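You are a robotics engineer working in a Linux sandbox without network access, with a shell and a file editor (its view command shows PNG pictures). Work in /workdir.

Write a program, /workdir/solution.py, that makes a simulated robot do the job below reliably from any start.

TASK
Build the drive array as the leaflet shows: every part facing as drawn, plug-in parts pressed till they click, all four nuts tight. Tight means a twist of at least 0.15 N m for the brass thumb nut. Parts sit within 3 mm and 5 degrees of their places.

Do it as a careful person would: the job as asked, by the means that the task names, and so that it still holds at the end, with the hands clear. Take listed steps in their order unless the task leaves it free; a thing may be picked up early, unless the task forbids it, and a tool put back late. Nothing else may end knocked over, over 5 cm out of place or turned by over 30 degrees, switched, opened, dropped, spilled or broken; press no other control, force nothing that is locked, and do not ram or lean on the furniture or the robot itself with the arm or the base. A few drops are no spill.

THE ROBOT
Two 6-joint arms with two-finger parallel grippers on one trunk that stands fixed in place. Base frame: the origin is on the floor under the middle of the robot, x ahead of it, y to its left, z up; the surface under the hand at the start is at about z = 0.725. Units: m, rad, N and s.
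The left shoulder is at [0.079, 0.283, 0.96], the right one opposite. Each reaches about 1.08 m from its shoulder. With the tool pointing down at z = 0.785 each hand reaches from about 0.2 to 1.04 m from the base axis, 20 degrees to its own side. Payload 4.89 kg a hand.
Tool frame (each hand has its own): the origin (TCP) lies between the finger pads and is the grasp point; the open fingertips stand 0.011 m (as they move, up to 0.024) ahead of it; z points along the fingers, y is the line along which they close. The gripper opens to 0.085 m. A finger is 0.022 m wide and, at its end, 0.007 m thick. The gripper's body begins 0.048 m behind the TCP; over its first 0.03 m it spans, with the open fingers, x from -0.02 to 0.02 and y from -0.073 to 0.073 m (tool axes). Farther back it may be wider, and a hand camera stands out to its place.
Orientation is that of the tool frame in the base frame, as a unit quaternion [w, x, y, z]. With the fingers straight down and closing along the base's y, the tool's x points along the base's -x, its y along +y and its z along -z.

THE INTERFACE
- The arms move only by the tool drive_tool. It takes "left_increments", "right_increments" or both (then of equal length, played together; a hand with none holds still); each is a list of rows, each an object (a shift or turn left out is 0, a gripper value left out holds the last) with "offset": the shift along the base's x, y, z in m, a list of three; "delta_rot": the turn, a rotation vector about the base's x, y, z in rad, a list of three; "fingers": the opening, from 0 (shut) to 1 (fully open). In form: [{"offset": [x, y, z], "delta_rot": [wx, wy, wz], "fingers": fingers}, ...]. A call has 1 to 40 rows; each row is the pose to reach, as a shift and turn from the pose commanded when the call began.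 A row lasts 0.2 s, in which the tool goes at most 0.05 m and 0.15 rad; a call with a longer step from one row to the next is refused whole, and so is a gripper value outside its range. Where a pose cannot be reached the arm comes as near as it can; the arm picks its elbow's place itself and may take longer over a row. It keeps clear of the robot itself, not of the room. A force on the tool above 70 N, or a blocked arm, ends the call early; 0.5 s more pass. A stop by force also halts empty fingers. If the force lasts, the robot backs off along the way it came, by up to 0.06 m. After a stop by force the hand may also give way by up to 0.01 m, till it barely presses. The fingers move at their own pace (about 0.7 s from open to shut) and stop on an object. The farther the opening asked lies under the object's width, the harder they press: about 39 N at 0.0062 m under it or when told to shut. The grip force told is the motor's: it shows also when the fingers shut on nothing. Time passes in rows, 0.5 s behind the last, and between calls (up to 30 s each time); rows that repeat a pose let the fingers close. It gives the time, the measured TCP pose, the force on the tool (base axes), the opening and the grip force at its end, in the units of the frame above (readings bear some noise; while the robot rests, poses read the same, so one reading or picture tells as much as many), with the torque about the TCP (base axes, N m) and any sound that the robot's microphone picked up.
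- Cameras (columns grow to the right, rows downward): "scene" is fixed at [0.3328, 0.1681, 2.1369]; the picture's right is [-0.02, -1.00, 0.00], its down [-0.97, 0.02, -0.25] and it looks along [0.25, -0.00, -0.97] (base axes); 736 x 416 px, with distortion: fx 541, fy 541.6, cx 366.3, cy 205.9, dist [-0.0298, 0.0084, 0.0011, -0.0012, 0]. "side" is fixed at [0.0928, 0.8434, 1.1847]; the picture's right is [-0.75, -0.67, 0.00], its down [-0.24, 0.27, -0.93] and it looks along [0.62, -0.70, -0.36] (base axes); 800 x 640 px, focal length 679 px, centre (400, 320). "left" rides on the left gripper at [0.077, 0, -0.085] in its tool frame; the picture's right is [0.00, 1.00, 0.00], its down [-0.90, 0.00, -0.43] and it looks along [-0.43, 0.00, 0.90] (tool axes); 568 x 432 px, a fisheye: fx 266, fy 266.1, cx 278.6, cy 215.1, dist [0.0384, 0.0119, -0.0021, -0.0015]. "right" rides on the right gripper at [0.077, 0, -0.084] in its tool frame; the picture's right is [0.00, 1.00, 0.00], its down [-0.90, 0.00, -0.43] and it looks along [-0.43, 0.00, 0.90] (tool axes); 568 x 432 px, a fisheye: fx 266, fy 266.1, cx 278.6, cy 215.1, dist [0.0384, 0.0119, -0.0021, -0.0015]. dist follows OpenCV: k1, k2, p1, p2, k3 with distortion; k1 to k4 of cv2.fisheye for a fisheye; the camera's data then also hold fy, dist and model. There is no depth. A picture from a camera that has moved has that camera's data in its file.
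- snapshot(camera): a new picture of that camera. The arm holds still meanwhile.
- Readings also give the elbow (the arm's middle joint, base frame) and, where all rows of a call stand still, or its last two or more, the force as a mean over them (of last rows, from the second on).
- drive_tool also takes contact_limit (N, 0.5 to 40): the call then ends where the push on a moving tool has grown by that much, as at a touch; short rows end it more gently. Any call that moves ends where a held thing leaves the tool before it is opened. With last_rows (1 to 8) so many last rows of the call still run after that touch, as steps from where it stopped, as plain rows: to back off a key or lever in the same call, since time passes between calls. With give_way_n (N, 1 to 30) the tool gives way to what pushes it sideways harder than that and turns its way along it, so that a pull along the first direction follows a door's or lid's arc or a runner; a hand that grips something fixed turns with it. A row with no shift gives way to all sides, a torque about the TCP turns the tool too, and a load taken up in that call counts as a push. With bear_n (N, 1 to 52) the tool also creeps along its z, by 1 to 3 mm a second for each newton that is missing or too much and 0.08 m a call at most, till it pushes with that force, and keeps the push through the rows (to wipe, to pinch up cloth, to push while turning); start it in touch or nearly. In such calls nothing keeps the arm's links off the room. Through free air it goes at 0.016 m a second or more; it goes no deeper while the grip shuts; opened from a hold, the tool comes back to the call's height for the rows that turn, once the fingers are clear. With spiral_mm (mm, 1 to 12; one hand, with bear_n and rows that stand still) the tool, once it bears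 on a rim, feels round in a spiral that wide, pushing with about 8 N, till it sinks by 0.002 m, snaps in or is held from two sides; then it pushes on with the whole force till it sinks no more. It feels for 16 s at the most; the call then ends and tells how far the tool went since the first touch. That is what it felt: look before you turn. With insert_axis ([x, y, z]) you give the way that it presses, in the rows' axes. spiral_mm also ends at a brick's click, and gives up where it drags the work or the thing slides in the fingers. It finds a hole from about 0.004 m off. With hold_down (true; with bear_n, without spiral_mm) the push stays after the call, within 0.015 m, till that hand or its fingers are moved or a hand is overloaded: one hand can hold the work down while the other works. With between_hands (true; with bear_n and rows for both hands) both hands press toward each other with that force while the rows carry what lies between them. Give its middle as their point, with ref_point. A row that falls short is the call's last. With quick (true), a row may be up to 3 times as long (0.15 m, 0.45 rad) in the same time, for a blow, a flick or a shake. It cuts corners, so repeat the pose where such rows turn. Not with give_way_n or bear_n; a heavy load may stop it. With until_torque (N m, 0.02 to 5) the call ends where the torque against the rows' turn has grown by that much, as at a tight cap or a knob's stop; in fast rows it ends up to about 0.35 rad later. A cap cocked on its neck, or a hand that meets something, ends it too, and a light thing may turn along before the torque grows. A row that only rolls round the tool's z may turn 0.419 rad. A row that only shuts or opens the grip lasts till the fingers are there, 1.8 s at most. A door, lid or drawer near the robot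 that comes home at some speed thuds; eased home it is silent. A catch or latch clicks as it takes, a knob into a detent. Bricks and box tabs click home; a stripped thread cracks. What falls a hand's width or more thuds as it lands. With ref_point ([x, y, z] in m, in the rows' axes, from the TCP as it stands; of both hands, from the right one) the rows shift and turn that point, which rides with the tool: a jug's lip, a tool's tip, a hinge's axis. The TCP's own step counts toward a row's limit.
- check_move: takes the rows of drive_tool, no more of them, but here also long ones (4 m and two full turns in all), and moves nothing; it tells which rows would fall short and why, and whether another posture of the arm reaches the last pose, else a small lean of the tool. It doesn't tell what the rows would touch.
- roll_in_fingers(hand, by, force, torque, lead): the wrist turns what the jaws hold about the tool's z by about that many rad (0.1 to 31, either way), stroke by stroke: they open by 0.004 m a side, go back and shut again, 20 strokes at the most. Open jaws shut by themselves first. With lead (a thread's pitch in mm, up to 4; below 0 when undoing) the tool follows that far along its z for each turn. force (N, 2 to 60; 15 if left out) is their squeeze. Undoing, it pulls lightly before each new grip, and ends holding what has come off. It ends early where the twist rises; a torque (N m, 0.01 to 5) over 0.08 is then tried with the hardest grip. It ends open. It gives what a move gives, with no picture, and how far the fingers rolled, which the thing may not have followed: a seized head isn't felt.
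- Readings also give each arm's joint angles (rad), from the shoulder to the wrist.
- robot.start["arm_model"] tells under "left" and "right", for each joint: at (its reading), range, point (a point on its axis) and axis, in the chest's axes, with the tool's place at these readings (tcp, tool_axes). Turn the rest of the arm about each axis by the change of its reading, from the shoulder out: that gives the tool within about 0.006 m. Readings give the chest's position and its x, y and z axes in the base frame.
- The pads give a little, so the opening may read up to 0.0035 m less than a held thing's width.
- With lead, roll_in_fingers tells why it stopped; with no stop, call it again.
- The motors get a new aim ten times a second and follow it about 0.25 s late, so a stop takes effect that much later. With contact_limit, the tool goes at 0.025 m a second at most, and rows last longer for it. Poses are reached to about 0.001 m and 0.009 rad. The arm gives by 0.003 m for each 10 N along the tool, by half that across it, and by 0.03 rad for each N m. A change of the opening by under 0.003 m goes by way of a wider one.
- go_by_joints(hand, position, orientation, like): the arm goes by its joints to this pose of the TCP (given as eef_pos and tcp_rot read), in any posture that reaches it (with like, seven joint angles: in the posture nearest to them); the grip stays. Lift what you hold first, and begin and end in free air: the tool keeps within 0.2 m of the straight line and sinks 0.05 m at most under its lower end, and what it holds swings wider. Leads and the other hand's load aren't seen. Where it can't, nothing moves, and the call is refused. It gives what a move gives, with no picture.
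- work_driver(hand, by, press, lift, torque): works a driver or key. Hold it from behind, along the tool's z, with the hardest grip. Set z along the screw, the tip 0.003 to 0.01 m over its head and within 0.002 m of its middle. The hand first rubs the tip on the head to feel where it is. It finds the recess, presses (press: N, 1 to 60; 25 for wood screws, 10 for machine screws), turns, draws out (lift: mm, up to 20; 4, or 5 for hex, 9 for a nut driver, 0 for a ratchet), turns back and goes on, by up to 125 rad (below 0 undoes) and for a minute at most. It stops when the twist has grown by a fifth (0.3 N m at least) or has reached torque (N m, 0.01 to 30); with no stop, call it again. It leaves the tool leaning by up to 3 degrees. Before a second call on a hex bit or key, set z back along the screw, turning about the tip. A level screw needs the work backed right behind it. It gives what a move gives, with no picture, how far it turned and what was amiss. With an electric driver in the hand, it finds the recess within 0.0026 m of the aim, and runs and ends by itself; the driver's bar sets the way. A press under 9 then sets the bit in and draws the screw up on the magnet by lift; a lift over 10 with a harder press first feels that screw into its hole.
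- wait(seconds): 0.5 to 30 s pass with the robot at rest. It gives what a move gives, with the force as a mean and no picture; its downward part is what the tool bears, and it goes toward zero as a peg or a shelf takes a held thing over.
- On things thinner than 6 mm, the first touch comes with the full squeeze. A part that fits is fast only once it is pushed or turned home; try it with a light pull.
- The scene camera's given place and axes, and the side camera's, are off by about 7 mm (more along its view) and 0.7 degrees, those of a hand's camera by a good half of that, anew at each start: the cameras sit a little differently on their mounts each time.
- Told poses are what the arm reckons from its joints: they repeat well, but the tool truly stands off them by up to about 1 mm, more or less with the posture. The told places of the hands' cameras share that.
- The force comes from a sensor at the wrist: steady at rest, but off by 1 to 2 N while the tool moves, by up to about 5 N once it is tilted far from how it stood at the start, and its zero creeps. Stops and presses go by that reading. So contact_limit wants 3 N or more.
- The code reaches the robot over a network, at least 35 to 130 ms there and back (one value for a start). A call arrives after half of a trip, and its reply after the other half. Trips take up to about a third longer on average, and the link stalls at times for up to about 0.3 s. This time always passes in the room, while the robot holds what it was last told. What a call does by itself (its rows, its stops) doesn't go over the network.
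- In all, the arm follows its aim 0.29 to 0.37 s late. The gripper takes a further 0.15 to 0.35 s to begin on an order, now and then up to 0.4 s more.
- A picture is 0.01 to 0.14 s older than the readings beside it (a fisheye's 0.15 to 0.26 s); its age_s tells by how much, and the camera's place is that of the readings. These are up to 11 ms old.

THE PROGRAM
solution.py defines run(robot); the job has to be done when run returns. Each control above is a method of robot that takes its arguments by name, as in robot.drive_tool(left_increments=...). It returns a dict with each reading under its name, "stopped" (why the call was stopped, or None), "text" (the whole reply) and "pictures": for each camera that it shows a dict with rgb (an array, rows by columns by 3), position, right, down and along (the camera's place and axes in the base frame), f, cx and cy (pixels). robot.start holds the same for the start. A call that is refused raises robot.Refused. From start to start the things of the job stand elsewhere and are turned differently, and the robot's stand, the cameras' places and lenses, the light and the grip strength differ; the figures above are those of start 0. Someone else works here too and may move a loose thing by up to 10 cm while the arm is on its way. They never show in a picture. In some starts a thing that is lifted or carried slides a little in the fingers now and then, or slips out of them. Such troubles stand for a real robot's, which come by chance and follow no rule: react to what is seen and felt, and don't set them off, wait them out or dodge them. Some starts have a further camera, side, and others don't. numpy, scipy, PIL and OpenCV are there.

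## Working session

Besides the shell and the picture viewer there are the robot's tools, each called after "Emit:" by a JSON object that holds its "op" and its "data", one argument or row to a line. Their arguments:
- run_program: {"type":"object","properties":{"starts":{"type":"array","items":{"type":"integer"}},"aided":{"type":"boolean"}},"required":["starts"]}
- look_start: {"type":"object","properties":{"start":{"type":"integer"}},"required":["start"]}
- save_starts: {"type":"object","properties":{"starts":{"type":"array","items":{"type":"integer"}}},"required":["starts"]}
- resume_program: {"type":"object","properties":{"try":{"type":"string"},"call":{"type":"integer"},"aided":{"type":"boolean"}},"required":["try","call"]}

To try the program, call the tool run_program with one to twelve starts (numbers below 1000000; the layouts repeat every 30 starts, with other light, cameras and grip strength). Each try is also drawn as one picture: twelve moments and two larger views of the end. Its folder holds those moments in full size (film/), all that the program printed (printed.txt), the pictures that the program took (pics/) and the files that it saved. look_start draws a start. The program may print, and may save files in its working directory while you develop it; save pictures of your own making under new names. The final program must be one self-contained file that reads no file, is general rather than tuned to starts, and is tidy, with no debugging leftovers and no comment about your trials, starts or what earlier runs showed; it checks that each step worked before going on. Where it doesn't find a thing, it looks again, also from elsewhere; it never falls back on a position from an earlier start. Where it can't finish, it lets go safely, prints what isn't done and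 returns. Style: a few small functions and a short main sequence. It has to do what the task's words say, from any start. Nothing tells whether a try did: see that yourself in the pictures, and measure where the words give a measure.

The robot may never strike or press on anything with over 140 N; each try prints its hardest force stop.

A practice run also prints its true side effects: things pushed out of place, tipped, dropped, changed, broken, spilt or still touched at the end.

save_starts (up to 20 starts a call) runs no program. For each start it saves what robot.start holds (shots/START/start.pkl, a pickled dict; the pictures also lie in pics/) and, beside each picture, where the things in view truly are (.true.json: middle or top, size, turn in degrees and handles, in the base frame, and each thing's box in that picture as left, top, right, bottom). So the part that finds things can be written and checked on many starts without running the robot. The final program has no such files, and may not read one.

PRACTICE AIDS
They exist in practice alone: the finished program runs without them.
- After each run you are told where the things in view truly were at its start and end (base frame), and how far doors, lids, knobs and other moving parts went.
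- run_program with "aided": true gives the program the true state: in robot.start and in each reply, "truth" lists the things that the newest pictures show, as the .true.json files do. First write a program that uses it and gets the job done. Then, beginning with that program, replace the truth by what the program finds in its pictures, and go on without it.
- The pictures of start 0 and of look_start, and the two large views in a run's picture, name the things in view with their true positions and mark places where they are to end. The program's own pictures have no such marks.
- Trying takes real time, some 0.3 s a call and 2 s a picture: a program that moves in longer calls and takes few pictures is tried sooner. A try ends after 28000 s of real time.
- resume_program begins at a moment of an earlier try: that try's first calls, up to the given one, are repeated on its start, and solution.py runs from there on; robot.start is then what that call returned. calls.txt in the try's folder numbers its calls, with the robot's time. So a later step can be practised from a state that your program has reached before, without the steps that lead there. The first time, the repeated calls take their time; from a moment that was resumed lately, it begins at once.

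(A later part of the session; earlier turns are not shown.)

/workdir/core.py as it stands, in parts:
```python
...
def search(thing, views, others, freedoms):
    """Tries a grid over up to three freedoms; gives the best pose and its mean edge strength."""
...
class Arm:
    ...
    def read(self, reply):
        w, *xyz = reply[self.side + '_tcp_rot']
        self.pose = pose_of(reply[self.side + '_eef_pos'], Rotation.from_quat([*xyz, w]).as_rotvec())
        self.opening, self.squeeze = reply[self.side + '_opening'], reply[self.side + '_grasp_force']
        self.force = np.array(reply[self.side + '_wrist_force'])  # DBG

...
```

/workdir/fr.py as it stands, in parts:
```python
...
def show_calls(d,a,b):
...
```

```bash
cd /workdir && cat src/g_bench.py; cat fr.py
```

```text
# ---------------------------------------------------------------- the bench

CARRY_HEIGHT = TABLE + 0.175
LOOSE = ('tray', 'rack', 'top plate', 'heat sink', 'battery', *['fan'] * 2, *['nut'] * 4)

# Where the hand stands to look, in a thing's axes: x, y, z (m), and its turn (degrees).
AROUND_BASE = [(-.06, -.06, .19, 0), (-.07, 0, .19, 90), (0, .02, .19, 180), (.07, 0, .19, -90),
               (.06, -.06, .19, 0), (.16, -.1, .25, 0), (-.12, -.12, .25, 0)]
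ALONG_TABLE = [[(-.36, -.06, .25, 0), (-.12, -.12, .25, 0), (.16, -.1, .25, 0), (.34, -.02, .25, 0)],
               [(.42, .04, .22, -70), (.2, -.12, .22, -70), (-.1, .04, .22, 180), (-.4, -.1, .22, 70)]]
AROUND = [(0, -.1, .19, 0), (.06, 0, .19, 90), (0, .1, .19, 180)]


class Bench:
    """What is known of the things on the table, and the arms; the first is the one at work."""

    def __init__(self, robot):
        self.robot, self.arms = robot, [Arm(robot, 'left'), Arm(robot, 'right')]
        self.base = Thing('base', np.eye(4))
        self.things, self.missing = [], [Thing(kind, np.eye(4), HOLDS.get(kind, ())) for kind in LOOSE]
        self.spots = None  # places on the table top
        self.slid = collections.defaultdict(float)
        self.tries = collections.Counter()  # how often a part has been pressed in a seat, or missed in a slot
        self.random = np.random.default_rng(0)

    @property
    def arm(self):
        return self.arms[0]

    @property
    def tall(self):
        return [thing for thing in self.things if thing.kind in ('leaflet', 'wall')]

    def others(self, thing):
        return apart_from(self.things, thing, None)

    def use(self, arm):
        """Changes to an arm. The other one parks, unless it is holding up a part."""
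        if arm is not self.arm:
            if not self.arm.held:
                self.travel(self.arm.home)
            self.arms.reverse()

    def raised(self, pose):
        """The pose, so high that the hand and what it holds pass over everything."""
        height = MEETING[2] + 0.09 if any(arm.held for arm in self.arms[1:]) else CARRY_HEIGHT
        return self.arm.above(pose, max(height - lowest(self.arm.body(pose, self.arm.opening)), 0))

    def clear(self, poses):
        return all(gap(piece, self.tall) > 0.005 for pose in poses for piece in self.arm.body(pose, WIDE_OPEN))

    def go(self, way, opening=None, **options):
        if stopped := self.arm.follow(way, opening, **options):
            raise Trouble(f'the {self.arm.side} arm was stopped: {stopped}')

    def travel(self, goal, opening=None):
        """Goes up, across and down to a pose, by a way that keeps clear of the leaflet."""
        arm, way = self.arm, [goal]
        if length((goal - arm.pose)[:2, 3]) > 0.015 or length(turn_between(arm.pose, goal)) > 0.15:
            start, end = self.raised(arm.pose), self.raised(goal)
            for back in (0, 0.06, 0.12, 0.2):
                inwards = -back * self.base.pose[:3, 1]
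                way = [start, shifted(start, inwards), shifted(end, inwards), end, goal]
                if self.clear(arm.route(start, way[1:4])):
                    break
        self.go(way, opening)

    def look_from(self, thing, places):
        """Pictures from places around a thing, as near to them as the arm can safely come."""
        arm, views = self.arm, []
        around = pose_of((*thing.middle[:2], TABLE), yaw_of(thing.pose) * Z)
        for *place, turn in places:
            pose = self.raised(around @ pointing_down(place, np.radians(90 + turn)))
            pose = pose @ pose_of(turn=(np.clip(arm.roll(pose), -ROLL_LIMIT, ROLL_LIMIT) - arm.roll(pose)) * Z)
            while not self.clear([pose]):
                pose = arm.above(shifted(pose, -0.02 * self.base.pose[:3, 1]))
            self.travel(pose, None if arm.held else WIDE_OPEN)
            views.append(arm.view())
        return views


# ---------------------------------------------------------------- keeping track of things

def find_base(bench):
    """Parks both arms and finds the base from above, or else with the hands' cameras."""
    bench.use(bench.arms[1])
    bench.travel(bench.arm.home)
    views = [View(bench.robot.snapshot(camera='scene')['pictures']['scene'])]
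    for arm in [*bench.arms, None]:
        if found := find_all(bench.base, 1, views, [], (0.7, 0), 0.9):
            bench.base.pose = found[0].pose
            leaflet = find_leaflet(bench.base, views, np.linspace(-0.12, 0.12, 7))
            bench.things = [bench.base, leaflet, Thing('wall', bench.base.pose)]
            return
        if arm:
            bench.use(arm)
            bench.travel(pointing_down((0.6, -0.2 * arm.inward, 1.1), 0))
            views = [arm.view()]
    raise Trouble('the base is not found')


def calibrate_arm(bench):
    """Looks at the base from all sides to learn how the hand's camera sits; gives the pictures."""
    base = bench.base
    for _ in range(3):
        views = bench.look_from(base, AROUND_BASE[:1])
        seen, sure = find_at(base, base.middle, views, [])
        note('first look at base', seen, sure)  # DBG
        if sure > SURE:
            base.pose = seen.pose
        views += bench.look_from(base, AROUND_BASE[1:])
        try:
            bench.arm.mount, seen = calibrate(views, base, [])
        except Trouble:
            base.pose = next(iter(find_all(base, 1, views, [], base.middle, 0.3)), base).pose
        else:
            base.pose = seen.pose
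            base.album += [(view, base.pose) for view in views]
            note('calibrated', seen, txt(bench.arm.mount))  # DBG
            return views
    raise Trouble('the base is not seen well enough')


def lies_as(thing, part):
    """Whether a thing lies much as a part of its kind would in a slot or a seat."""
    return (length(thing.middle - part.middle) < 0.006
            and any(length(turn_between(pose, part.pose)) < 0.12 for pose in twins(thing)))


def vacancies(things, kind):
    """The empty slots for a kind of part, each with its holder."""
    return [(holder, slot) for holder in things for slot in HOLDS.get(holder.kind, ())
            if slot[0] == kind and slot not in holder.load]


def enter(bench, thing, pose):
    """Notes where a thing is. A part in a slot counts as its holder's load again."""
    thing.pose, bench.missing = pose, [other for other in bench.missing if other is not thing]
    note('found', thing, true_of(thing))  # DBG
    for holder, slot in vacancies(bench.things, thing.kind):
        if lies_as(thing, holder.part(slot)):
            holder.load += (slot,)
            return
    bench.things.append(thing)


def take_stock(bench, views, centre, reach):
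    """Looks for the missing things in the pictures."""
    for _, alike in itertools.groupby(list(bench.missing), key=lambda thing: (thing.kind, thing.fallen)):
        alike = list(alike)
        for thing, seen in zip(alike, find_all(alike[0], len(alike), views, bench.things, centre, reach)):
            enter(bench, thing, seen.pose)


def survey(bench):
    """Finds the base, calibrates each arm that reaches it, and finds the other things."""
    find_base(bench)
    base, leaflet, wall = bench.things
    offset = (inverse(base.pose) @ leaflet.pose)[0, 3]
    near = [arm for arm in bench.arms if length(arm.root - base.middle) < 1.12]
    for arm in sorted(near, key=lambda arm: -length(arm.root - base.middle)):
        bench.use(arm)
        views = calibrate_arm(bench)
    views += bench.look_from(base, ALONG_TABLE[0][::3] + ALONG_TABLE[1])
    bench.arms = [arm for arm in bench.arms if arm in near]
    leaflet.pose, wall.pose = find_leaflet(base, views, [offset]).pose, base.pose
    note('leaflet', txt(inverse(base.pose) @ leaflet.pose))  # DBG
    take_stock(bench, views, base.middle, 0.6)
    spots = carry(base.pose, table_grid((0, -0.2), 0.4, 0.025, -TABLE).reshape(-1, 3))
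    bench.spots = spots[bare(spots, 0.04, views, bench.things) > 0.95]
    with contextlib.suppress(Trouble):
        for thing in bench.missing[:1]:
            seek(bench, thing)


def look_afresh(bench, thing, places):
    """Pictures from about these places, never twice from quite the same."""
    return bench.look_from(thing, places + bench.random.uniform(-1, 1, (len(places), 4)) * (0.02, 0.02, 0, 15))


def seek(bench, thing):
    """Looks for a missing thing in the slots and seats near where it last was, around there, and everywhere."""
    views = []
    if thing.pose[:3, 3].any():
        views = look_afresh(bench, thing, AROUND)
        seats = [(bench.base, seat) for seat in SEATS if seat[0] == thing.kind and seat not in bench.base.load]
        for holder, slot in vacancies(bench.things, thing.kind) + seats:
            guess = holder.part(slot)
            if length((guess.middle - thing.middle)[:2]) < 0.02:
                seen, sure = judged(guess, views, bench.things, on_table(0.002, 0.02))
                note('guess', seen, sure)  # DBG
                if sure > LIKELY.get(thing.kind, SURE) + 0.06 * bench.tries[slot] and lies_as(seen, guess):
                    return enter(bench, thing, guess.pose)
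        take_stock(bench, views, thing.middle, 0.18)
    for places in ALONG_TABLE:
        if thing in bench.missing:
            views += look_afresh(bench, bench.base, places)
            take_stock(bench, views, bench.base.middle, 0.6)
    if thing in bench.missing:
        raise DeadEnd(f'the {thing.kind} is not found')


def seek_anew(bench, thing):
    bench.things, bench.missing = bench.others(thing), [thing, *bench.missing]
    bench.travel(bench.raised(bench.arm.pose))
    seek(bench, thing)


def locate(bench, thing, views, leeway):
    """Corrects a thing's pose from pictures; seeks it anew if the last that should does not show it there."""
    freedoms = on_table(leeway, min(leeway / thing.model.radius, 0.3))[:2 if thing.kind == 'nut' else 3]
    others = bench.others(thing)
    seen = judged(thing, views, others, freedoms, lead=25)[0]
    telling = [view for view in views if len(Edges(view, seen, others).local) > 20]
    sure = refine(seen, telling[-1:], others, freedoms / 4)[1] * np.sqrt(agreement(seen, views, others))
    note('locate', seen, round(sure, 2), 'by', txt(inverse(thing.pose) @ seen.pose))  # DBG
    if sure < 0.22:
        seek_anew(bench, thing)
        raise Trouble(f'the {thing.kind} was not where it had been')
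    thing.pose = seen.pose


def look_again(bench, thing):
    """Looks all round a thing, and corrects what is known of it and of the loose things near it."""
    views = look_afresh(bench, thing, AROUND)
    for one in [one for one in bench.things if one.kind in MARKS and one is not bench.base]:
        shown = best_views(one, views, bench.others(one))
        if gap(one, [thing], 0.1) < 0.08 and in_sight(one, shown[0], bench.others(one)) > 0.6:
            locate(bench, one, shown[::-1], 0.012)
"""pictures of a final-build run"""
import json,glob
from dv import *
import core
def pics(d):
    F=sorted(f for f in glob.glob(f'runs/{d}/pics/*.png') if not f.split('/')[-1].startswith('000'))
    C=[l.split() for l in open(f'runs/{d}/calls.txt')]; S=[int(c[0]) for c in C if c[-1]=='snapshot']
    return dict(zip(S,F)),C
def pic(f):
    p=json.load(open(f[:-3]+'json')); p['rgb']=cv2.imread(f)[...,::-1]; return p
CAM=np.eye(4); CAM[:3,:3]=np.array([[0,1,0],[-.9026,0,-.4305],[-.4305,0,.9026]]).T; CAM[:3,3]=[.0765,0,-.0845]
def tool(f): return View(pic(f)).told@inverse(CAM)
def show_calls(d,a,b):
    P_,C=pics(d); o=[]
    for k in range(a-1,b):
        n=int(C[k][0]); dt=float(C[k][1])-float(C[k-1][1])
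        if n in P_:
            t=tool(P_[n]); o.append(f"\n#{n} {P_[n].split('/')[-1][:-4]} {np.rint(t[:3,3]*1000)} z{t[:3,2].round(2)}")
        else: o.append(f'{C[k][-1][0]}{dt:.1f}')
    print(' '.join(o))
```

```bash
cd /workdir && export OMP_NUM_THREADS=1 OPENBLAS_NUM_THREADS=1; ls runs | tail -15; for s in 293 298 297 291; do echo == $s; cat runs/019_start$s/printed.txt | head -30; ls runs/019_start$s | head; done; cat src/b_models.py
```

```text
018_start260
018_start262
018_start266
019_start270
019_start273
019_start279
019_start282
019_start285
019_start289
019_start291
019_start293
019_start295
019_start297
019_start298
019_start299
== 293
calls.txt
film
film.png
pics
printed.txt
solution.py
== 298
Trouble: the fingers missed the controller card.
Trouble: the fingers missed the controller card.
Trouble: the fingers missed the controller card.
Trouble: the controller card needs another grip.
Trouble: the fingers missed the controller card.
Trouble: the fingers missed the controller card.
Trouble: the fingers missed the controller card.
Trouble: the fingers missed the controller card.
Trouble: the fingers missed the controller card.
Trouble: the fingers missed the controller card.
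Trouble: the fingers missed the controller card.
Trouble: the fingers missed the controller card.
Not fitted: controller card, fan, fan, dust filter, drive, drive, drive, drive, top plate, nut, nut, nut, nut
calls.txt
film
film.png
pics
printed.txt
solution.py
== 297
Trouble: the drive slipped out of the fingers.
Trouble: the drive is not found.
Trouble: the drive is not found.
Trouble: the drive is not found.
Trouble: the drive is not found.
Not fitted: drive, drive, drive, top plate, nut, nut, nut, nut
calls.txt
film
film.png
pics
printed.txt
solution.py
== 291
Trouble: the drive slipped out of the fingers.
Trouble: the left arm was stopped: stopped in row 3 (left hand): the held thing left the tool; the commanded pose is now the measured one.
Trouble: the drive slipped out of the fingers.
Trouble: the drive is not found.
Trouble: the drive was not where it had been.
Trouble: the drive was not where it had been.
Trouble: the drive is not found.
Trouble: the drive cannot be brought to its seat.
Not fitted: drive, top plate, nut, nut, nut, nut
calls.txt
film
film.png
pics
printed.txt
solution.py

# ---------------------------------------------------------------- models (sizes in mm)

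# Colours as shares of the table's white. UNSEEN solids hide things and are kept clear of,
# but their looks are not relied on.
WHITE, UNSEEN = (1, 1, 1), (np.nan,) * 3
BLACK, DARK, STEEL, BRIGHT = (.12, .12, .12), (.22, .22, .22), (.55, .56, .58), (.8, .8, .82)
GREEN, CREAM, SLATE, BLUE = (.1, .32, .18), (.72, .68, .55), (.3, .37, .47), (.1, .27, .65)
YELLOW, BRASS, COPPER, ORANGE = (.95, .75, .1), (.7, .5, .12), (.55, .25, .12), (.75, .35, .12)
PURPLE, RED, CONTACTS, SHADED = (.45, .17, .65), (.55, .12, .12), (.45, .38, .2), (.165, .2, .26)


def box(x, y, wide, deep, low, high, colour, round_about=-1):
    """A solid: a box, or a cylinder about the given axis."""
    return x - wide / 2, y - deep / 2, low, x + wide / 2, y + deep / 2, high, *colour, round_about


def frame(x, y, wide, deep, low, high, colour, wall=2.5):
    """Four walls, by their outer size."""
    return ([box(x + s * (wide - wall) / 2, y, wall, deep, low, high, colour) for s in (-1, 1)]
            + [box(x, y + s * (deep - wall) / 2, wide, wall, low, high, colour) for s in (-1, 1)])


def guides(x, y, wide, deep, low, high, colour, lips=8):
    """Two channels that hold an upright part by its ends, by their outer size."""
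    return [solid for s in (-1, 1) for solid in (
        box(x + s * (wide - 2.5) / 2, y, 2.5, deep, low, high, colour),
        box(x + s * (wide - lips) / 2, y - deep / 2 + 1, lips, 2, low, high, colour),
        box(x + s * (wide - lips) / 2, y + deep / 2 - 1, lips, 2, low, high, colour))]


def drive_cage(x, y, low, high, colour):
    """Two ribbed walls with four slots between them."""
    ribs = [(-28, 12.5), (0, 12.5), (28, 12.5), (-50.5, 2), (50.5, 2)]
    return [solid for s in (-1, 1) for solid in (
        box(x, y + s * 37.8, 103, 2, low, high, colour),
        *[box(x + at, y + s * 33.5, wide, 7, low, high, colour) for at, wide in ribs])]


class Model:
    """A set of solids."""

    def __init__(self, solids):
        rows = np.array(solids, float)
        self.low, self.high = rows[:, :3] * MM, rows[:, 3:6] * MM
        self.colour, self.round = rows[:, 6:9], rows[:, 9].astype(int)
        self.middles, self.halves = (self.low + self.high) / 2, (self.high - self.low) / 2
        self.middle = (self.low.min(0) + self.high.max(0)) / 2
        self.size = self.high.max(0) - self.low.min(0)
        self.radius = length(self.size) / 2

    def outline(self):
        """Points along the edges, and the tangents there."""
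        seen = np.flatnonzero(np.isfinite(self.colour[:, 0]))
        return np.hsplit(np.vstack([self.edges(i, MM + self.radius / 70) for i in seen]), 2)

    def edges(self, i, spacing):
        middle, half, rows = self.middles[i], self.halves[i], []
        for axis in range(3):
            a, b, c = np.roll(np.diag(half), -axis, axis=0)
            if self.round[i] < 0:
                count = int(2 * half[axis] / spacing)
                rows += [[*(middle + a * (2 * k + 1 - count) / count + b * s + c * t), *unit(a)]
                         for k in range(count) for s in (-1, 1) for t in (-1, 1)]
            elif self.round[i] == axis:
                for t in np.linspace(0, 2 * np.pi, max(12, int(7 * length(b) / spacing)), False):
                    rows += [[*(middle + a * s + b * np.cos(t) + c * np.sin(t)),
                              *unit(c * np.cos(t) - b * np.sin(t))] for s in (-1, 1)]
        return np.reshape(rows, (-1, 6))


POSTS = [(-106, 71), (106, -71), (106, 71), (-106, -71)]
SOLIDS = {
    'base': [
        box(0, 0, 200, 130, 0, 3, UNSEEN), box(0, 0, 231, 161, 3, 21.5, DARK),
        box(0, 0, 229.5, 159.5, 21, 22.6, GREEN),
        box(66.2, 28, 30, 30, 22, 26, BRIGHT),
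        *frame(66.1, 28, 44.6, 44.6, 22, 31.5, BLACK, 2), *frame(66.1, 64.1, 55.3, 23.7, 22, 32.5, BLACK),
        *[solid for y in (-5.2, -26.2) for solid in (
            box(64, y, 72, 8.5, 22, 32.5, CREAM), *guides(64, y, 74.5, 10, 22, 42.5, CREAM, 6))],
        box(64, -47.2, 48, 6.4, 22, 32.5, BLACK), *guides(64, -47.3, 76, 7.7, 22, 50.5, BLACK, 6),
        *frame(64, -69.6, 17.4, 10, 22, 35.5, BRIGHT, 2),
        *guides(-65, 50, 67, 21.6, 22, 51.5, BLACK), *guides(3, 50, 67, 21.6, 22, 51.5, BLACK),
        *guides(-38.2, -66.1, 119, 13, 22, 51.5, BLACK), *drive_cage(-40.2, -12, 22, 67, STEEL),
        *[box(x, -12, 9.8, 48.6, 22, 26.5, BLACK) for x in (-82, -54, -26, 2)],
        *[box(x, y, 11, 11, 22, 136, UNSEEN, 2) for x, y in POSTS],
        *[box(x, y, 6, 6, 136, 149, UNSEEN, 2) for x, y in POSTS]],
    'tray': [
        box(0, 0, 168, 150, 0, 8, SLATE), *guides(0, 60, 119, 12, 8, 20, SHADED),
        *[solid for x in (-41, 41) for solid in guides(x, 22, 67, 21, 8, 20, SHADED, 6)],
        *[solid for x in (-41, 41) for solid in guides(x, -56, 75, 10, 8, 20, SHADED)],
        *guides(-38, -20, 76, 8, 8, 20, SHADED), *frame(42, -20, 18, 11, 8, 18, SHADED)],
    'rack': [box(0, 0, 124, 86, 0, 8, SLATE), box(0, 0, 84, 60, 7, 8.2, BLACK), *drive_cage(0, 0, 8, 24, SLATE)],
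    'battery': [box(0, 0, 50, 18, 0, 20, YELLOW), box(17.5, 0, 5, 18.4, 3, 20.2, BLACK)],
    'memory module': [box(0, 0, 68, 4, 5, 30, BLUE), box(0, 0, 68, 1.6, 0, 5, CONTACTS),
                      box(0, -2, 35, 0.2, 10, 24, BRIGHT)],
    'heat sink': [box(0, 0, 40, 40, 0, 24, COPPER)],
    'boot stick': [box(0, 0, 17, 8, 12, 41, PURPLE), box(0, 0, 12, 4.5, 0, 12, BRIGHT),
                   box(0, -4, 8, 0.2, 18, 36, BRIGHT)],
    'controller card': [box(0, 0, 70, 1.6, 0, 54, RED), box(-12, -4, 30, 7, 15, 47, UNSEEN),
                        box(0, 0, 42, 1.7, 0, 4, CONTACTS), box(20, -1, 12, 1, 31, 43, BLACK)],
    'fan': [box(0, 0, 60, 15, 0, 60, BLACK), box(0, -7.5, 20, 0.4, 20, 40, ORANGE, 1)],
    'dust filter': [box(0, 0, 112, 6, 0, 56, WHITE), box(0, 0, 104, 6.2, 4, 52, DARK)],
    'drive': [box(0, 0, 9.5, 70, 0, 100, (.9, .9, .92)), box(4.5, 0, 0.6, 70, 0, 100, (.2, .26, .24)),
              box(-4.5, 0, 0.6, 70, 0, 82, (.62, .62, .62)), box(-4.5, 0, 0.6, 70, 82, 100, (.2, .38, .6))],
    'top plate': [
        box(0, 0, 230, 160, 0, 3, STEEL), box(0, 0, 93, 13, 20, 28, BLACK),
        *[box(x, 0, 12, 13, 3, 20, BLACK) for x in (-40, 40)],
        *[box(x, y, 4, 36, 2, 3.1, BLACK) for x in range(-81, 82, 9) for y in (-42, 42)],
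        *[box(x, y, 8, 8, 0, 3.1, UNSEEN, 2) for x, y in POSTS]],
    'nut': [box(0, 0, 22, 22, 6, 14, BRASS, 2), box(0, 0, 15, 15, 0, 6, BRASS, 2),
            box(0, 0, 6, 6, -0.1, 14.1, BLACK, 2)],
    'leaflet': [
        box(0, 0, 420, 300, -30, 0, WHITE), box(121, -105, 96, 66, 0, 0.1, STEEL),
        *[box(x, -30, 4, 258, 0, 0.1, DARK) for x in (-202, 40, 202)],
        *[box(x, 13, 4, 172, 0, 0.1, DARK) for x in (-121, -40, 121)],
        *[box(0, y, 404, 4, 0, 0.1, DARK) for y in (-142, -56, 30, 117)]],
    'wall': [box(0, 350, 4000, 60, 0, 2000, WHITE)],
}

# How many turns about the upright leave a part as it was.
SYMMETRY = {'heat sink': 2, 'top plate': 2, 'nut': 8}

# The turns that lay a part on each of its sides; the first leaves it upright.
RESTS = np.array([pose_of(turn=np.pi / 2 * turn) for turn in (0 * X, X, -X, Y, -Y, 2 * X)])
NUT_RESTS = np.array([pose_of(turn=lean * X) for lean in (0, 1.04, np.pi / 2, np.pi)])

# What the tray and the rack hold, and where (mm).
HOLDS = {
    'tray': (('memory module', -41, -56, 8), ('memory module', 41, -56, 8),
             ('controller card', -38, -20, 8), ('boot stick', 42, -20, 8), ('dust filter', 0, 60, 8)),
    'rack': tuple(('drive', x, 0, 8) for x in (-42, -14, 14, 42)),
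}


@functools.cache
def model_of(kind, load=()):
    """A thing's model, together with the parts that it carries."""
    return Model(SOLIDS[kind] + [np.add(solid, [*place, *place, 0, 0, 0, 0])
                                 for part, *place in load for solid in SOLIDS[part]])


def fingertip(opening):
    """How far the fingertips stand ahead of the TCP (m) at this opening (m)."""
    return np.sqrt(0.0575 ** 2 - (opening / 2 - 0.0057) ** 2) - 0.033


@functools.cache
def gripper(opening):
    """The hand's solids in the tool frame."""
    pad, tip, swing = opening / 2 / MM, fingertip(opening) / MM, opening / 0.085
    solids = [box(0, 0, 40, 76, -100, -48, UNSEEN), box(-43, 0, 26, 30, -118, -80, UNSEEN),
              box(55, 0, 46, 10, -125, -102, UNSEEN), box(0, 0, 76, 44, -290, -98, UNSEEN),
              box(0, 0, 44, 76, -290, -98, UNSEEN), box(0, 0, 62, 62, -290, -98, UNSEEN)]
    outer = np.linspace((pad + 25, tip - 50), (55.5 + 7 * swing, -65 - 22 * swing), 7)
    inner = np.linspace((pad + 8, tip - 44), (13, -76), 7)
    for s in (-1, 1):
        solids += [box(0, s * (pad + 3.6), 22, 7.2, tip - 10, tip, UNSEEN),
                   box(0, s * (pad + 6), 22, 12, tip - 38, tip - 10, UNSEEN),
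                   box(0, s * (pad + 14), 30, 20, tip - 52, tip - 38, UNSEEN),
                   *[box(0, s * y, 39, 14, z - 7, z + 7, UNSEEN) for y, z in inner[:5]],
                   box(0, s * 45, 30, 20, -92, -60, UNSEEN),
                   *[box(0, s * y, 30, 15, z - 7, z + 7, UNSEEN) for y, z in outer]]
    return Model(solids)


CAMERA_BOX = Model([box(82, 0, 38, 28, -115, -81, UNSEEN)])


class Thing:
    """A thing at a pose. Its load lists the parts that it carries, as (kind, x, y, z).

    A fallen part may lie any way, and on top of other things.
    """

    def __init__(self, kind, pose, load=(), shape=None, fallen=False):
        self.kind, self.pose, self.load, self.shape, self.fallen = kind, pose, load, shape, fallen
        self.album = []  # views of it without a load, each with the pose that it then had

    @property
    def model(self):
        return self.shape or model_of(self.kind, self.load)

    @property
    def middle(self):
        return carry(self.pose, self.model.middle)

    @property
    def rest(self):
        """Which of the RESTS the thing is nearest to."""
        return int(np.argmax(RESTS[:, 2, :3] @ self.pose[2, :3]))

    def at(self, pose):
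        return Thing(self.kind, pose, self.load, self.shape, self.fallen)

    def part(self, slot):
        """The part in a slot of this thing, or, with no slot, the thing itself."""
        return Thing(slot[0], self.pose @ pose_of(np.array(slot[1:]) * MM)) if slot else self


def cast(origin, rays, things):
    """How far each ray goes, and the colour that it meets."""
    depth, colour = np.full(len(rays), np.inf), np.ones((len(rays), 3))
    for thing in things:
        model, towards = thing.model, thing.middle - origin
        near = np.flatnonzero(length(np.cross(rays, towards), axis=1) < model.radius)
        if not near.size:
            continue
        start = carry(inverse(thing.pose), origin)
        way = (rays[near] @ thing.pose[:3, :3]).T[:, :, None] + 1e-12
        a, b = (model.low - start).T[:, None] / way, (model.high - start).T[:, None] / way
        enter, leave = np.minimum(a, b).max(0), np.maximum(a, b).min(0)
        for i in np.flatnonzero(model.round >= 0):
            across = np.arange(3) != model.round[i]
            off, flat = (start - model.middles[i])[across], way[across, :, 0]
            square = (flat ** 2).sum(0)
            closest = -off @ flat / square
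            chord = closest ** 2 - (off @ off - model.halves[i][across][0] ** 2) / square
            chord = np.sign(chord) * np.sqrt(abs(chord))
            enter[:, i] = np.maximum(enter[:, i], closest - chord)
            leave[:, i] = np.minimum(leave[:, i], closest + chord)
        enter[(enter > leave) | (enter < 0)] = np.inf
        first, reach = enter.argmin(1), enter.min(1)
        nearer = reach < depth[near]
        depth[near[nearer]], colour[near[nearer]] = reach[nearer], model.colour[first[nearer]]
    return depth, colour


def gap(thing, others, enough=0.02):
    """The least gap between a thing and the others (below 0 where they overlap)."""
    least, mine, middles = enough, thing.pose[:3, :3].T, carry(thing.pose, thing.model.middles)
    for other in others:
        theirs, model = other.pose[:3, :3].T, other.model
        apart = abs(carry(inverse(other.pose), middles) - model.middle) - model.size / 2
        near = (apart - thing.model.halves @ abs(mine @ theirs.T)).max(1) < least
        if near.any():
            crossed = np.cross(mine[:, None], theirs).reshape(9, 3)
            axes = np.vstack([mine, theirs, unit(crossed[length(crossed, axis=1) > 0.01])]).T
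            apart = (middles[near] @ axes)[:, None] - carry(other.pose, model.middles) @ axes
            spans = (thing.model.halves[near] @ abs(mine @ axes))[:, None] + model.halves @ abs(theirs @ axes)
            least = min(least, (abs(apart) - spans).max(2).min())
    return least


def lowest(things):
    return min((carry(thing.pose, thing.model.middles)[:, 2]
                - thing.model.halves @ abs(thing.pose[2, :3])).min() for thing in things)
```

```bash
cd /workdir && export OMP_NUM_THREADS=1 OPENBLAS_NUM_THREADS=1; head -20 runs/019_start293/calls.txt; ls runs/019_start293/pics | grep png | tr '\n' ' '; python -c "
from fr import *
show_calls('019_start293',30,190)
"
```

```text
1 2.5 s drive_tool
2 5.5 s drive_tool
3 5.6 s snapshot
4 12.9 s drive_tool
5 12.9 s snapshot
6 18.4 s drive_tool
7 18.4 s snapshot
8 21.9 s drive_tool
9 21.9 s snapshot
10 27.0 s drive_tool
11 30.7 s drive_tool
12 30.7 s snapshot
13 34.0 s drive_tool
14 34.0 s snapshot
15 35.7 s drive_tool
16 35.8 s snapshot
17 37.9 s drive_tool
18 37.9 s snapshot
19 52.3 s drive_tool
20 55.8 s drive_tool
000_left.png 000_right.png 000_scene.png 000_side.png 004_scene.png 007_right.png 010_right.png 012_right.png 016_right.png 019_right.png 021_right.png 023_right.png 027_left.png 030_left.png 034_left.png 037_left.png 039_left.png 042_left.png 044_left.png 047_left.png 049_left.png 052_left.png 054_left.png 058_left.png 061_left.png 064_left.png 066_left.png 073_left.png 077_left.png 085_left.png 087_left.png 093_left.png 097_left.png 109_left.png 111_left.png 117_left.png 120_left.png 133_left.png 135_left.png 141_left.png 145_left.png 151_left.png 154_left.png 159_left.png 162_left.png 170_left.png 172_left.png 178_left.png 180_left.png 192_left.png 196_left.png 198_left.png 200_left.png 205_left.png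 208_left.png 215_right.png 219_right.png 221_right.png 223_right.png 234_left.png 237_left.png 240_left.png 242_left.png 249_left.png 251_left.png 259_right.png 261_right.png 266_right.png 268_right.png 277_left.png 279_left.png 284_left.png 287_left.png 293_left.png 295_left.png 300_left.png 303_left.png 310_left.png 312_left.png 317_left.png 320_left.png 326_left.png 328_left.png 333_left.png 335_left.png 342_left.png 344_left.png 346_left.png 348_left.png 360_left.png 362_left.png 368_left.png 370_left.png 383_left.png 385_left.png 392_left.png 394_left.png 408_left.png 410_left.png 420_left.png 422_left.png 428_left.png 430_left.png 443_left.png 445_left.png 454_left.png 456_left.png 462_left.png 464_left.png 
#30 039_left [755. 139. 914.] z[ 0. -0. -1.] d1.7 
#32 042_left [716.  38. 974.] z[-0.  0. -1.] d2.5 
#34 044_left [693. 318. 973.] z[-0. -0. -1.] d13.5 
#36 047_left [755. 560. 974.] z[-0.  0. -1.] d4.4 
#38 049_left [ 759. -114.  973.] z[ 0.    0.01 -1.  ] d2.7 
#40 052_left [ 753. -139.  944.] z[-0.  0. -1.] d1.9 
#42 054_left [694.  -0. 943.] z[-0.01 -0.   -1.  ] d5.1 d2.9 
#45 058_left [855. 300. 944.] z[-0.    0.01 -1.  ] d3.7 
#47 061_left [715. 599. 944.] z[ 0.   -0.01 -1.  ] d33.7 
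#49 064_left [668. 183. 909.] z[ 0.    0.01 -1.  ] d1.7 
#51 066_left [668. 184. 799.] z[-0.   -0.01 -1.  ] d2.6 d1.3 d1.8 d1.7 d4.5 
#57 073_left [878. 133. 935.] z[ 0.  0. -1.] d6.7 d1.3 
#60 077_left [879. 134. 810.] z[ 0.  0. -1.] d3.7 d2.5 d1.3 d2.4 d5.2 d1.2 
#67 085_left [785.  20. 922.] z[ 0. -0. -1.] d2.5 
#69 087_left [784.  20. 818.] z[ 0. -0. -1.] d4.7 d1.4 d1.9 d2.4 
#74 093_left [809. 136. 944.] z[-0. -0. -1.] d6.9 d0.9 
#77 097_left [810. 136. 829.] z[ 0. -0. -1.] d3.9 d2.4 d17.5 d1.6 d2.5 d4.3 d4.5 d2.2 d4.0 
#87 109_left [783. -63. 923.] z[ 0.  0. -1.] d2.4 
#89 111_left [782. -62. 817.] z[ 0.  0. -1.] d3.8 d1.3 d1.8 d2.7 
#94 117_left [788. 136. 944.] z[-0. -0. -1.] d7.1 d0.9 
#97 120_left [790. 137. 830.] z[-0.   -0.01 -1.  ] d4.0 d2.4 d11.0 d1.2 d2.5 d4.1 d4.5 d2.2 d3.4 
#107 133_left [650. 367. 923.] z[-0.   -0.01 -1.  ] d1.7 
#109 135_left [650. 366. 799.] z[ 0.    0.01 -1.  ] d2.6 d1.8 d1.9 d1.9 d3.0 
#115 141_left [837. 133. 933.] z[ 0. -0. -1.] d6.9 d1.2 
#118 145_left [837. 133. 809.] z[ 0.01  0.   -1.  ] d3.7 d2.3 d1.5 d2.4 d4.3 
#124 151_left [816. -63. 919.] z[ 0.  0. -1.] d2.1 
#126 154_left [817. -63. 823.] z[-0. -0. -1.] d3.3 d1.4 d1.9 d2.8 
#131 159_left [746. 137. 950.] z[ 0.  0. -1.] d6.7 d1.2 
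#134 162_left [746. 137. 829.] z[-0.01  0.01 -1.  ] d3.6 d2.2 d7.9 d1.4 d2.5 d1.8 
#141 170_left [820.   1. 924.] z[-0.01 -0.19 -0.98] d2.3 
#143 172_left [822.   2. 837.] z[-0.01 -0.2  -0.98] d4.2 d1.4 d1.9 d2.4 
#148 178_left [767. 121. 965.] z[-0.   -0.2  -0.98] d6.7 
#150 180_left [769. 120. 859.] z[-0.   -0.2  -0.98] d3.7 d2.7 d9.0 d1.2 d2.3 d4.8 d4.8 d1.9 d2.2 d3.3 
#161 192_left [ 651. -254.  922.] z[ 0. -0. -1.] d5.1 d1.4 
#164 196_left [741. -83. 914.] z[ 0.  0. -1.] d3.5 
#166 198_left [ 702. -175.  910.] z[ 0. -0. -1.] d1.6 
#168 200_left [ 703. -175.  832.] z[-0.01  0.   -1.  ] d3.0 d1.3 d1.8 d4.1 
#173 205_left [865. 265. 967.] z[-0.  0. -1.] d6.7 
#175 208_left [864. 265. 862.] z[ 0.   -0.01 -1.  ] d4.1 d3.9 d1.4 d2.3 d5.2 d4.5 
#182 215_right [ 908. -127.  915.] z[ 0.   -0.01 -1.  ] d5.1 d1.4 
#185 219_right [ 950. -305.  915.] z[ 0. -0. -1.] d3.7 
#187 221_right [ 983. -200.  913.] z[ 0.2   0.01 -0.98] d2.1 
#189 223_right [ 994. -199.  834.] z[ 0.2   0.02 -0.98] d3.0
```

```bash
cd /workdir && grep -h -B4 -A1 'poke rel' runs/01[678]_start*/printed.txt runs/01[678]_start*/*.log 2>/dev/null | head -5; ls runs/018_start255; cat dbg.py | head -60
```

```text
calls.txt
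film
film.png
log.pkl
notes.txt
pics
printed.txt
solution.py


import pickle, time, re, traceback
LOG, SPY, NOTES = {}, [], []
def txt(p): return f"{np.round(p[:3,3]*1000,1)}{np.round(Rotation.from_matrix(p[:3,:3]).as_euler('ZYX',degrees=True),1)}".replace('  ',' ')
class Spy:
    def __init__(s,r): s.r=r; s.start=r.start; s.Refused=r.Refused; s.n=0; s.last=None; s.bench=None; s.truth=None
    def __getattr__(s,k):
        def f(**a):
            s.n+=1; r=getattr(s.r,k)(**a)
            if k=='snapshot':
                b=s.bench; arm=b.arm; s.truth=r.get('truth')
                LOG[s.n]=dict({k:v for k,v in r['pictures'][a['camera']].items() if k!='rgb'},camera=a['camera'],mount=arm.mount,tool=arm.pose,opening=arm.opening,held=arm.held and (arm.held.kind,arm.grip.pose),things=[(t.kind,t.pose,t.load) for t in b.things],truth=r.get('truth'))
            else:
                s.last=r
                if (r['stopped'] and 'as much as was asked' not in r['stopped']) or 'thud' in r['text'] or 'crack' in r['text']: note('!!',k,extra(r))
            return r
        return f
def extra(r):
    e=' | '.join(l for l in r['text'].split('\n') if not l.startswith(('left','right','chest','time_s')))
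    return re.sub(r"stopped in row (\d+) \(\w+ hand\): the force on the tool changed by as much as was asked; the commanded pose now lies on the row's line, as far along as the tool got",r'CONTACT\1',e)
def note(*a):
    def f(x):
        if isinstance(x,Thing): return f"{x.kind} {txt(x.pose)} "+','.join(f'{100*v:.0f}' for v in getattr(x,'parts',()))
        return str(np.round(x,4)) if isinstance(x,np.ndarray) else str(x)
    print(f'#{SPY[0].n if SPY else 0}',*map(f,a),file=NOTES[0] if NOTES else None,flush=True)
def say(arm,label,goal=None):
    if not SPY: return
    r=SPY[0].last
    note(' ',label,'rel '+txt(inverse(goal)@arm.part.pose) if goal is not None else txt(arm.pose),'F',arm.force,'open',round(arm.opening*1000,1),'grip',r[arm.side+'_grasp_force'],extra(r))
NAMES={'backup battery':'battery','copper heat sink':'heat sink','cooling fan':'fan','array drive':'drive','brass thumb nut':'nut'}
def true_of(part):
    if not SPY: return ''
    c=[t for t in SPY[0].truth or [] if NAMES.get(t['name'],t['name'])==part.kind]
    if c:
        t=min(c,key=lambda t:length(np.array(t['centre'])-part.middle))
        return f"true {np.round((np.array(t['centre'])-part.middle)@part.pose[:3,:3]*1000,1)} {(t['yaw']-np.degrees(yaw_of(part.pose))+90)%180-90:.0f} tilt {t['tilt']}"
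    return ''
def in_hand(bench,view,part=None):
    if not SPY: return
    arm=bench.arm; part=part or arm.part; R=arm.pose[:3,:3]; hands=view.hands; view.hands=hands[:1]
    fr=np.array([[*(.004*R[:,0]),0,0,0],[*(.004*R[:,2]),0,0,0],[0,0,0,*(.06*R[:,1])]])
    seen,share=fit(part,[view],bench.things,fr); view.hands=hands
    note('   in hand',txt(inverse(part.pose)@seen.pose),round(share,2),true_of(part))
def seated(bench,seat):
    if not SPY: return
    v=bench.arm.view(); part=bench.base.part(seat)
    seen,share=refine(part,[v],bench.things,any_way(.003,.03))
    note('   seated',txt(inverse(part.pose)@seen.pose),round(share,2),round(agreement(part,[v],bench.things),2),true_of(part))
_run,_Bench=run,Bench
def Bench(robot):
    robot.bench=_Bench(robot); return robot.bench
def run(robot):
    NOTES.append(open('notes.txt','w')); SPY.append(Spy(robot)); t=time.process_time()
    try: _run(SPY[0])
    except Exception: note(traceback.format_exc()); print(traceback.format_exc()[-300:])
    finally: pickle.dump(LOG,open('log.pkl','wb')); print('cpu',time.process_time()-t)
```

```bash
cd /workdir && python - <<'E'
import glob,re
for f in sorted(glob.glob('runs/01[4-8]_start*/notes.txt')):
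    L=open(f).read().split('\n'); cur=None; buf=[]
    for l in L:
        if '=====' in l: cur=l; buf=[]
        buf.append(l)
        if 'poke rel' in l and cur and 'controller' in cur:
            sp=[b for b in buf if ' spiral ' in b]
            print(f.split('/')[1], cur.split('=====')[1][38:70], '|', l[:80], '|', 'HARDER' if any('harder' in b for b in buf) else '', (sp[-1].split('rel')[1][:40] if sp else ''))
E
```

```text
014_start157 ft tilt 0.2 width 0.0016 0.0196  | #174   poke rel [ 0.   0.  -0.4] [-0.4  4.8 27.9] snap |   [0.6 0.7 2.1][-1.6 0.9 0.8] F [ 0.8 -0.
014_start158 ft tilt 0.2 width 0.0016 0.0196  | #165   poke rel [0.  0.  0.4] [-8.1  3.5 31.9]  |   [ 1.1 2.8 10.2][ 0.7 0.4 -0.2] F [-5.1 
014_start159 ght tilt 0.2 width 0.0016 0.0196 | #205   poke rel [ 0.   0.  -1.4] [-3.9 -1.1 25.2] snap |   [0.2 1. 6.3][ 0.1 0.6 -0.6] F [-0.7 -1.
014_start160 ght tilt 0.2 width 0.0016 0.0196 | #186   poke rel [ 0.   0.  -1.3] [-0.9 -0.2 25.5] snap |   [1. 0.4 5.8][ 0.  0.7 -0.2] F [ 0.2 -2.
014_start161 ft tilt 0.2 width 0.0016 0.0196  | #161   poke rel [ 0.   0.  -1.4] [-1.5  4.  28.2] snap |   [0.7 0.4 5.5][-0.  0.3 -0.2] F [-1.   0
014_start163 ght tilt 0.2 width 0.0016 0.0196 | #184   poke rel [ 0.   0.  -1.2] [-5.4 -2.3 25.8] snap |   [ 0.5 -0.2 1.7][ 0.3 0.4 -2.6] F [-1.1 
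014_start165 ft tilt 0.2 width 0.0016 0.0196  | #162   poke rel [ 0.   0.  -1.3] [-1.5  4.5 28.6] snap |   [0.9 0.1 3.5][-2.2 1.  0.1] F [-1.8  7.
014_start168 ft tilt 0.2 width 0.0016 0.0196  | #174   poke rel [ 0.  0. -1.] [-1.5  5.3 28.8] snap |   [0.8 1.1 5.6][-0.1 1.1 -0.1] F [-0.6  0
014_start170 ft tilt 0.2 width 0.0016 0.0196  | #185   poke rel [ 0.   0.  -1.1] [-2.4  3.3 27.4] snap |   [0.8 0.2 6.2][-0.1 0.2 -0.5] F [-0.6 -0
014_start172 ght tilt 0.2 width 0.0016 0.0196 | #173   poke rel [ 0.  0. -1.] [-4.7 -2.4 26.6] snap |   [0.4 0.2 6. ][ 0.  0.7 -0.4] F [-1.5  0
014_start174 ft tilt 0.2 width 0.0016 0.0196  | #199   poke rel [ 0.   0.  -1.7] [-3.4  2.1 26.9] snap |   [0.3 0.5 5.9][ 0.  0.9 -0.1] F [-0.3 -1
015_start180 ft tilt 0.2 width 0.0016 0.0196  | #173   poke rel [ 0.   0.  -0.6] [-2.1  1.6  2.7] snap |   [2. 1.4 3.6][-0.2 0.7 0.2] F [-1.6 -1. 
015_start183 ft tilt 0.2 width 0.0016 0.0196  | #190   poke rel [ 0.  0. -1.] [-3.   3.1 28.2] snap |   [ 0.5 -0.3 6. ][0.2 0.5 0. ] F [-0.7 -1
015_start184 ght tilt 0.2 width 0.0016 0.0196 | #194   poke rel [  0.    0.  -11.4] [ 2.8 -1.   2.9]  |   [0.2 0.8 1.6][-0.6 3.3 0.5] F [ 0.4 -0.
015_start185 ght tilt 0.2 width 0.0016 0.0196 | #273   poke rel [ 0.   0.  -1.1] [ 0.3 -6.6 28.3] snap |   [-2.6 0.4 8.5][-0.4 1.4 0.9] F [ 0.8 -0
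015_start186 ght tilt 0.2 width 0.0016 0.0196 | #211   poke rel [ 0.   0.  -0.7] [-0.3 -1.2 27.3] snap |   [1. 0.8 5.9][ 0.  0.7 -0.5] F [ 0.  -0.
015_start192 ght tilt 0.2 width 0.0016 0.0196 | #198   poke rel [ 0.   0.  -0.9] [-1.9  1.8 24.7] snap |   [0.7 1.1 5.3][ 0.2 2.2 -0.1] F [-0.9  1
015_start201 ft tilt 0.2 width 0.0016 0.0196  | #173   poke rel [ 0.   0.  -0.9] [ 0.   1.9 27.7] snap |   [ 0.4 -0.7 4.4][-0.4 0.4 0.9] F [ 2.8  
015_start203 ft tilt 0.2 width 0.0016 0.0196  | #162   poke rel [ 0.   0.  -0.1] [-2.5  1.2 21.2] snap |   [-0.1 0.  6.1][ 0.1 0.7 -0.3] F [-1.3 -
015_start205 ght tilt 0.2 width 0.0016 0.0196 | #218   poke rel [ 0.   0.  -0.6] [-1.1 -4.  26.4] snap |   [ 0.7 1.9 17.7][-0.3 -0.2 0.5] F [-0.9 
015_start206 ght tilt 0.2 width 0.0016 0.0196 | #259   poke rel [ 0.   0.  -2.1] [-0.8  1.9 23.4] snap |   [2.4 0. 4.3][0.7 0.8 0.6] F [ 0.4 -0.9 
015_start207 ft tilt 0.2 width 0.0016 0.0196  | #279   poke rel [ 0.   0.  -1.3] [-3.2  4.4 26.8] snap |   [1.7 1. 3.4][-1.4 0.3 -0.9] F [-2.9  2.
015_start209 ght tilt 0.2 width 0.0016 0.0196 | #175   poke rel [ 0.   0.  -1.9] [-2.2 -1.9 25.4] snap |   [0.1 0. 5.4][-0.  0.4 0.1] F [-0.7 -0.6
017_start212 ght tilt 0.2 width 0.0016 0.0196 | #174   poke rel [ 0.   0.  -1.1] [-2.9  1.1 27. ] snap |   [ 1.8 1.6 12.8][-1.4 0.6 0. ] F [0.  3.
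017_start213 ft tilt 0.2 width 0.0016 0.0196  | #185   poke rel [ 0.   0.  -0.9] [-1.7  3.  28.6] snap |   [0.4 0. 5.8][ 0.3 0.2 -0.1] F [0.3 0.1 
017_start214 ght tilt 0.2 width 0.0016 0.0196 | #162   poke rel [ 0.  0. -1.] [-4.  -0.9 34.4] snap |   [1.1 0.3 5.6][ 0.1 1.2 -0.5] F [-0.9 -0
017_start217 ft tilt 0.2 width 0.0016 0.0196  | #174   poke rel [ 0.   0.  -0.7] [-0.5  3.  30.8] snap |   [ 0. -0.1 5.9][-0.3 0.6 -0.4] F [-0.1  
017_start219 ght tilt 0.2 width 0.0016 0.0196 | #230   poke rel [ 0.   0.  -1.5] [-1.  -1.9 26. ] snap |   [0.5 0.5 6. ][0.1 0.4 0. ] F [-0.3 -1.2
017_start223 ght tilt 0.2 width 0.0016 0.0196 | #188   poke rel [ 0.   0.  -2.1] [-3.   0.4 25.8] snap |   [ 1.2 -0.2 5.7][ 0.4 1. -0.4] F [-1.6 -
017_start224 ft tilt 0.2 width 0.0016 0.0196  | #219   poke rel [ 0.   0.  -1.2] [-1.8  2.  30.5] snap |   [0.3 0.9 5.9][0.1 0.5 0.2] F [-0.4 -1.5
017_start226 ght tilt 0.2 width 0.0016 0.0196 | #198   poke rel [0. 0. 1.] [-4.1 -1.  28.5]  |   [0.8 0.2 5.9][ 0.1 0.7 -0.2] F [ 0.   0
017_start229 ght tilt 0.2 width 0.0016 0.0196 | #210   poke rel [ 0.   0.  -0.2] [-0.8 -0.6  3.7] snap |   [0.6 1.2 6. ][ 0.  0.3 -0.5] F [-0.5 -1
017_start234 ft tilt 0.2 width 0.0016 0.0196  | #161   poke rel [ 0.   0.  -1.1] [-2.   3.5 28.5] snap |   [ 0.4 -0.5 2.1][-1.5 0.9 0.1] F [7.1 3.
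017_start238 ght tilt 0.2 width 0.0016 0.0196 | #224   poke rel [ 0.   0.  -1.1] [-1.3 -1.5 28.2] snap |   [0.5 0.3 5.4][-0.  0.7 -0.2] F [-0.3  1
018_start241 ght tilt 0.2 width 0.0016 0.0196 | #203   poke rel [ 0.  0. -1.] [-0.9  0.6 27.3] snap |   [ 2.3 -0.5 4. ][-0.4 -0.2 3. ] F [8.6 9
018_start245 ght tilt 0.2 width 0.0016 0.0196 | #259   poke rel [ 0.  0. -1.] [-1.7 -1.8 27.8] snap |   [0.8 0.4 6.2][-0.1 0.6 -0.2] F [ 0.8 -1
018_start246 ght tilt 0.2 width 0.0016 0.0196 | #209   poke rel [ 0.   0.  -1.5] [-1.7 -3.1 27.7] snap |   [0.6 0.8 6.2][0.2 0.6 0. ] F [-0.7 -0.3
018_start248 ft tilt 0.2 width 0.0016 0.0196  | #164   poke rel [ 0.   0.  -0.6] [-0.7  5.8 27.8] snap |   [0.5 0.3 4.2][0.6 1.3 0.6] F [ 0.1 -0.2
018_start250 ght tilt 0.2 width 0.0016 0.0196 | #187   poke rel [ 0.   0.  -1.2] [-2.2 -2.6 28.1] snap |   [0.7 0.6 6. ][0.1 0.7 0.1] F [0.2 0.1 1
018_start251 ft tilt 0.2 width 0.0016 0.0196  | #163   poke rel [ 0.   0.  -1.2] [-3.4  3.  29.6] snap |   [0.6 0.4 6. ][ 0.5 0.7 -0.3] F [-1.4 -0
018_start255 ft tilt 0.2 width 0.0016 0.0196  | #201   poke rel [ 0.   0.  -2.4] [-3.8 -0.3 28.1] snap |   [-0.1 -0.  5.8][-0.  0.8 -0.4] F [-1.3 
018_start257 ft tilt 0.2 width 0.0016 0.0196  | #173   poke rel [ 0.  0. -1.] [-0.5  2.9 28.5] snap |   [0.8 0.9 2.2][-1.  0.3 0.5] F [-1.3  0.
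018_start258 ft tilt 0.2 width 0.0016 0.0196  | #175   poke rel [ 0.   0.  -0.7] [-3.4  6.2 28.3] snap |   [1.8 0.8 4.2][ 0.1 1.6 -0.4] F [-1.7 -1
018_start260 ft tilt 0.2 width 0.0016 0.0196  | #172   poke rel [ 0.   0.  -1.3] [-1.   1.  25.7] snap |   [-0.6 0.4 6.9][ 0.1 0.7 -0.2] F [0.4 0.
018_start262 ght tilt 0.2 width 0.0016 0.0196 | #190   poke rel [ 0.   0.  -1.6] [-3.8 -3.2 27.3] snap |   [ 0.7 -0.5 5.5][ 0.2 0.3 -0.5] F [ 0.3 
018_start266 ght tilt 0.2 width 0.0016 0.0196 | #203   poke rel [ 0.   0.  -0.7] [-2.2 -1.9 25.9] snap |   [0.6 0.4 6.2][ 0.1 0.3 -0.2] F [ 0.8 -2
```

```bash
cd /workdir && python - <<'E'
import glob,re,collections
import numpy as np
S=collections.defaultdict(list)
for f in sorted(glob.glob('runs/01[5-8]_start*/notes.txt')):
    L=open(f).read().split('\n'); cur=None; buf=[]
    for l in L:
        if '=====' in l: cur=l; buf=[]
        buf.append(l)
        if 'poke rel' in l and cur:
            k=re.search(r"\('([a-z ]+)'",cur).group(1)
            n=[float(x) for x in re.findall(r'-?\d+\.\d*(?:e-?\d+)?',l)]
            S[k,'snap' in l].append((n[2],n[5],f.split('/')[1],any('harder' in b for b in buf)))
for k,v in sorted(S.items()):
    h=np.array([x[0] for x in v]); F=np.array([x[1] for x in v])
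    print(k,len(v),'h',h.min(),np.median(h),h.max(),'F',F.min(),np.median(F),F.max(), v if not k[1] and len(v)<8 else '')
E
cat runs/019_start293/calls.txt | sed -n 148,162p
```

```text
('battery', False) 2 h 3.5 3.5 3.5 F 3.6 4.5 5.4 [(3.5, 5.4, '015_start184', False), (3.5, 3.6, '015_start184', False)]
('battery', True) 1 h -0.3 -0.3 -0.3 F 30.1 30.1 30.1 
('boot stick', True) 7 h -1.8 -0.6 -0.1 F 27.5 31.0 34.2 
('controller card', False) 2 h -11.4 -5.2 1.0 F 2.9 15.7 28.5 [(-11.4, 2.9, '015_start184', False), (1.0, 28.5, '017_start226', False)]
('controller card', True) 33 h -2.4 -1.0 -0.1 F 2.7 27.7 34.4 
('dust filter', False) 3 h -0.3 -0.2 14.1 F 1.3 1.5 1.6 [(14.1, 1.5, '015_start183', False), (-0.2, 1.6, '017_start212', False), (-0.3, 1.3, '018_start250', False)]
('fan', False) 7 h -1.5 -0.5 0.0 F -0.3 0.7 2.1 [(-0.8, 0.8, '015_start185', False), (-0.4, 0.3, '015_start201', False), (-0.4, 1.2, '015_start205', False), (0.0, 0.7, '017_start219', False), (-0.5, -0.3, '017_start223', False), (-0.9, 0.5, '017_start226', False), (-1.5, 2.1, '018_start255', False)]
('memory module', True) 68 h -1.4 -0.2 0.4 F 4.0 29.05 34.5 
148 394.0 s snapshot
149 400.7 s drive_tool
150 400.7 s snapshot
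151 404.4 s drive_tool
152 407.1 s drive_tool
153 416.1 s drive_tool
154 417.3 s drive_tool
155 419.6 s drive_tool
156 424.4 s drive_tool
157 429.2 s drive_tool
158 431.1 s drive_tool
159 433.3 s drive_tool
160 436.6 s drive_tool
161 436.7 s snapshot
162 441.8 s drive_tool
```

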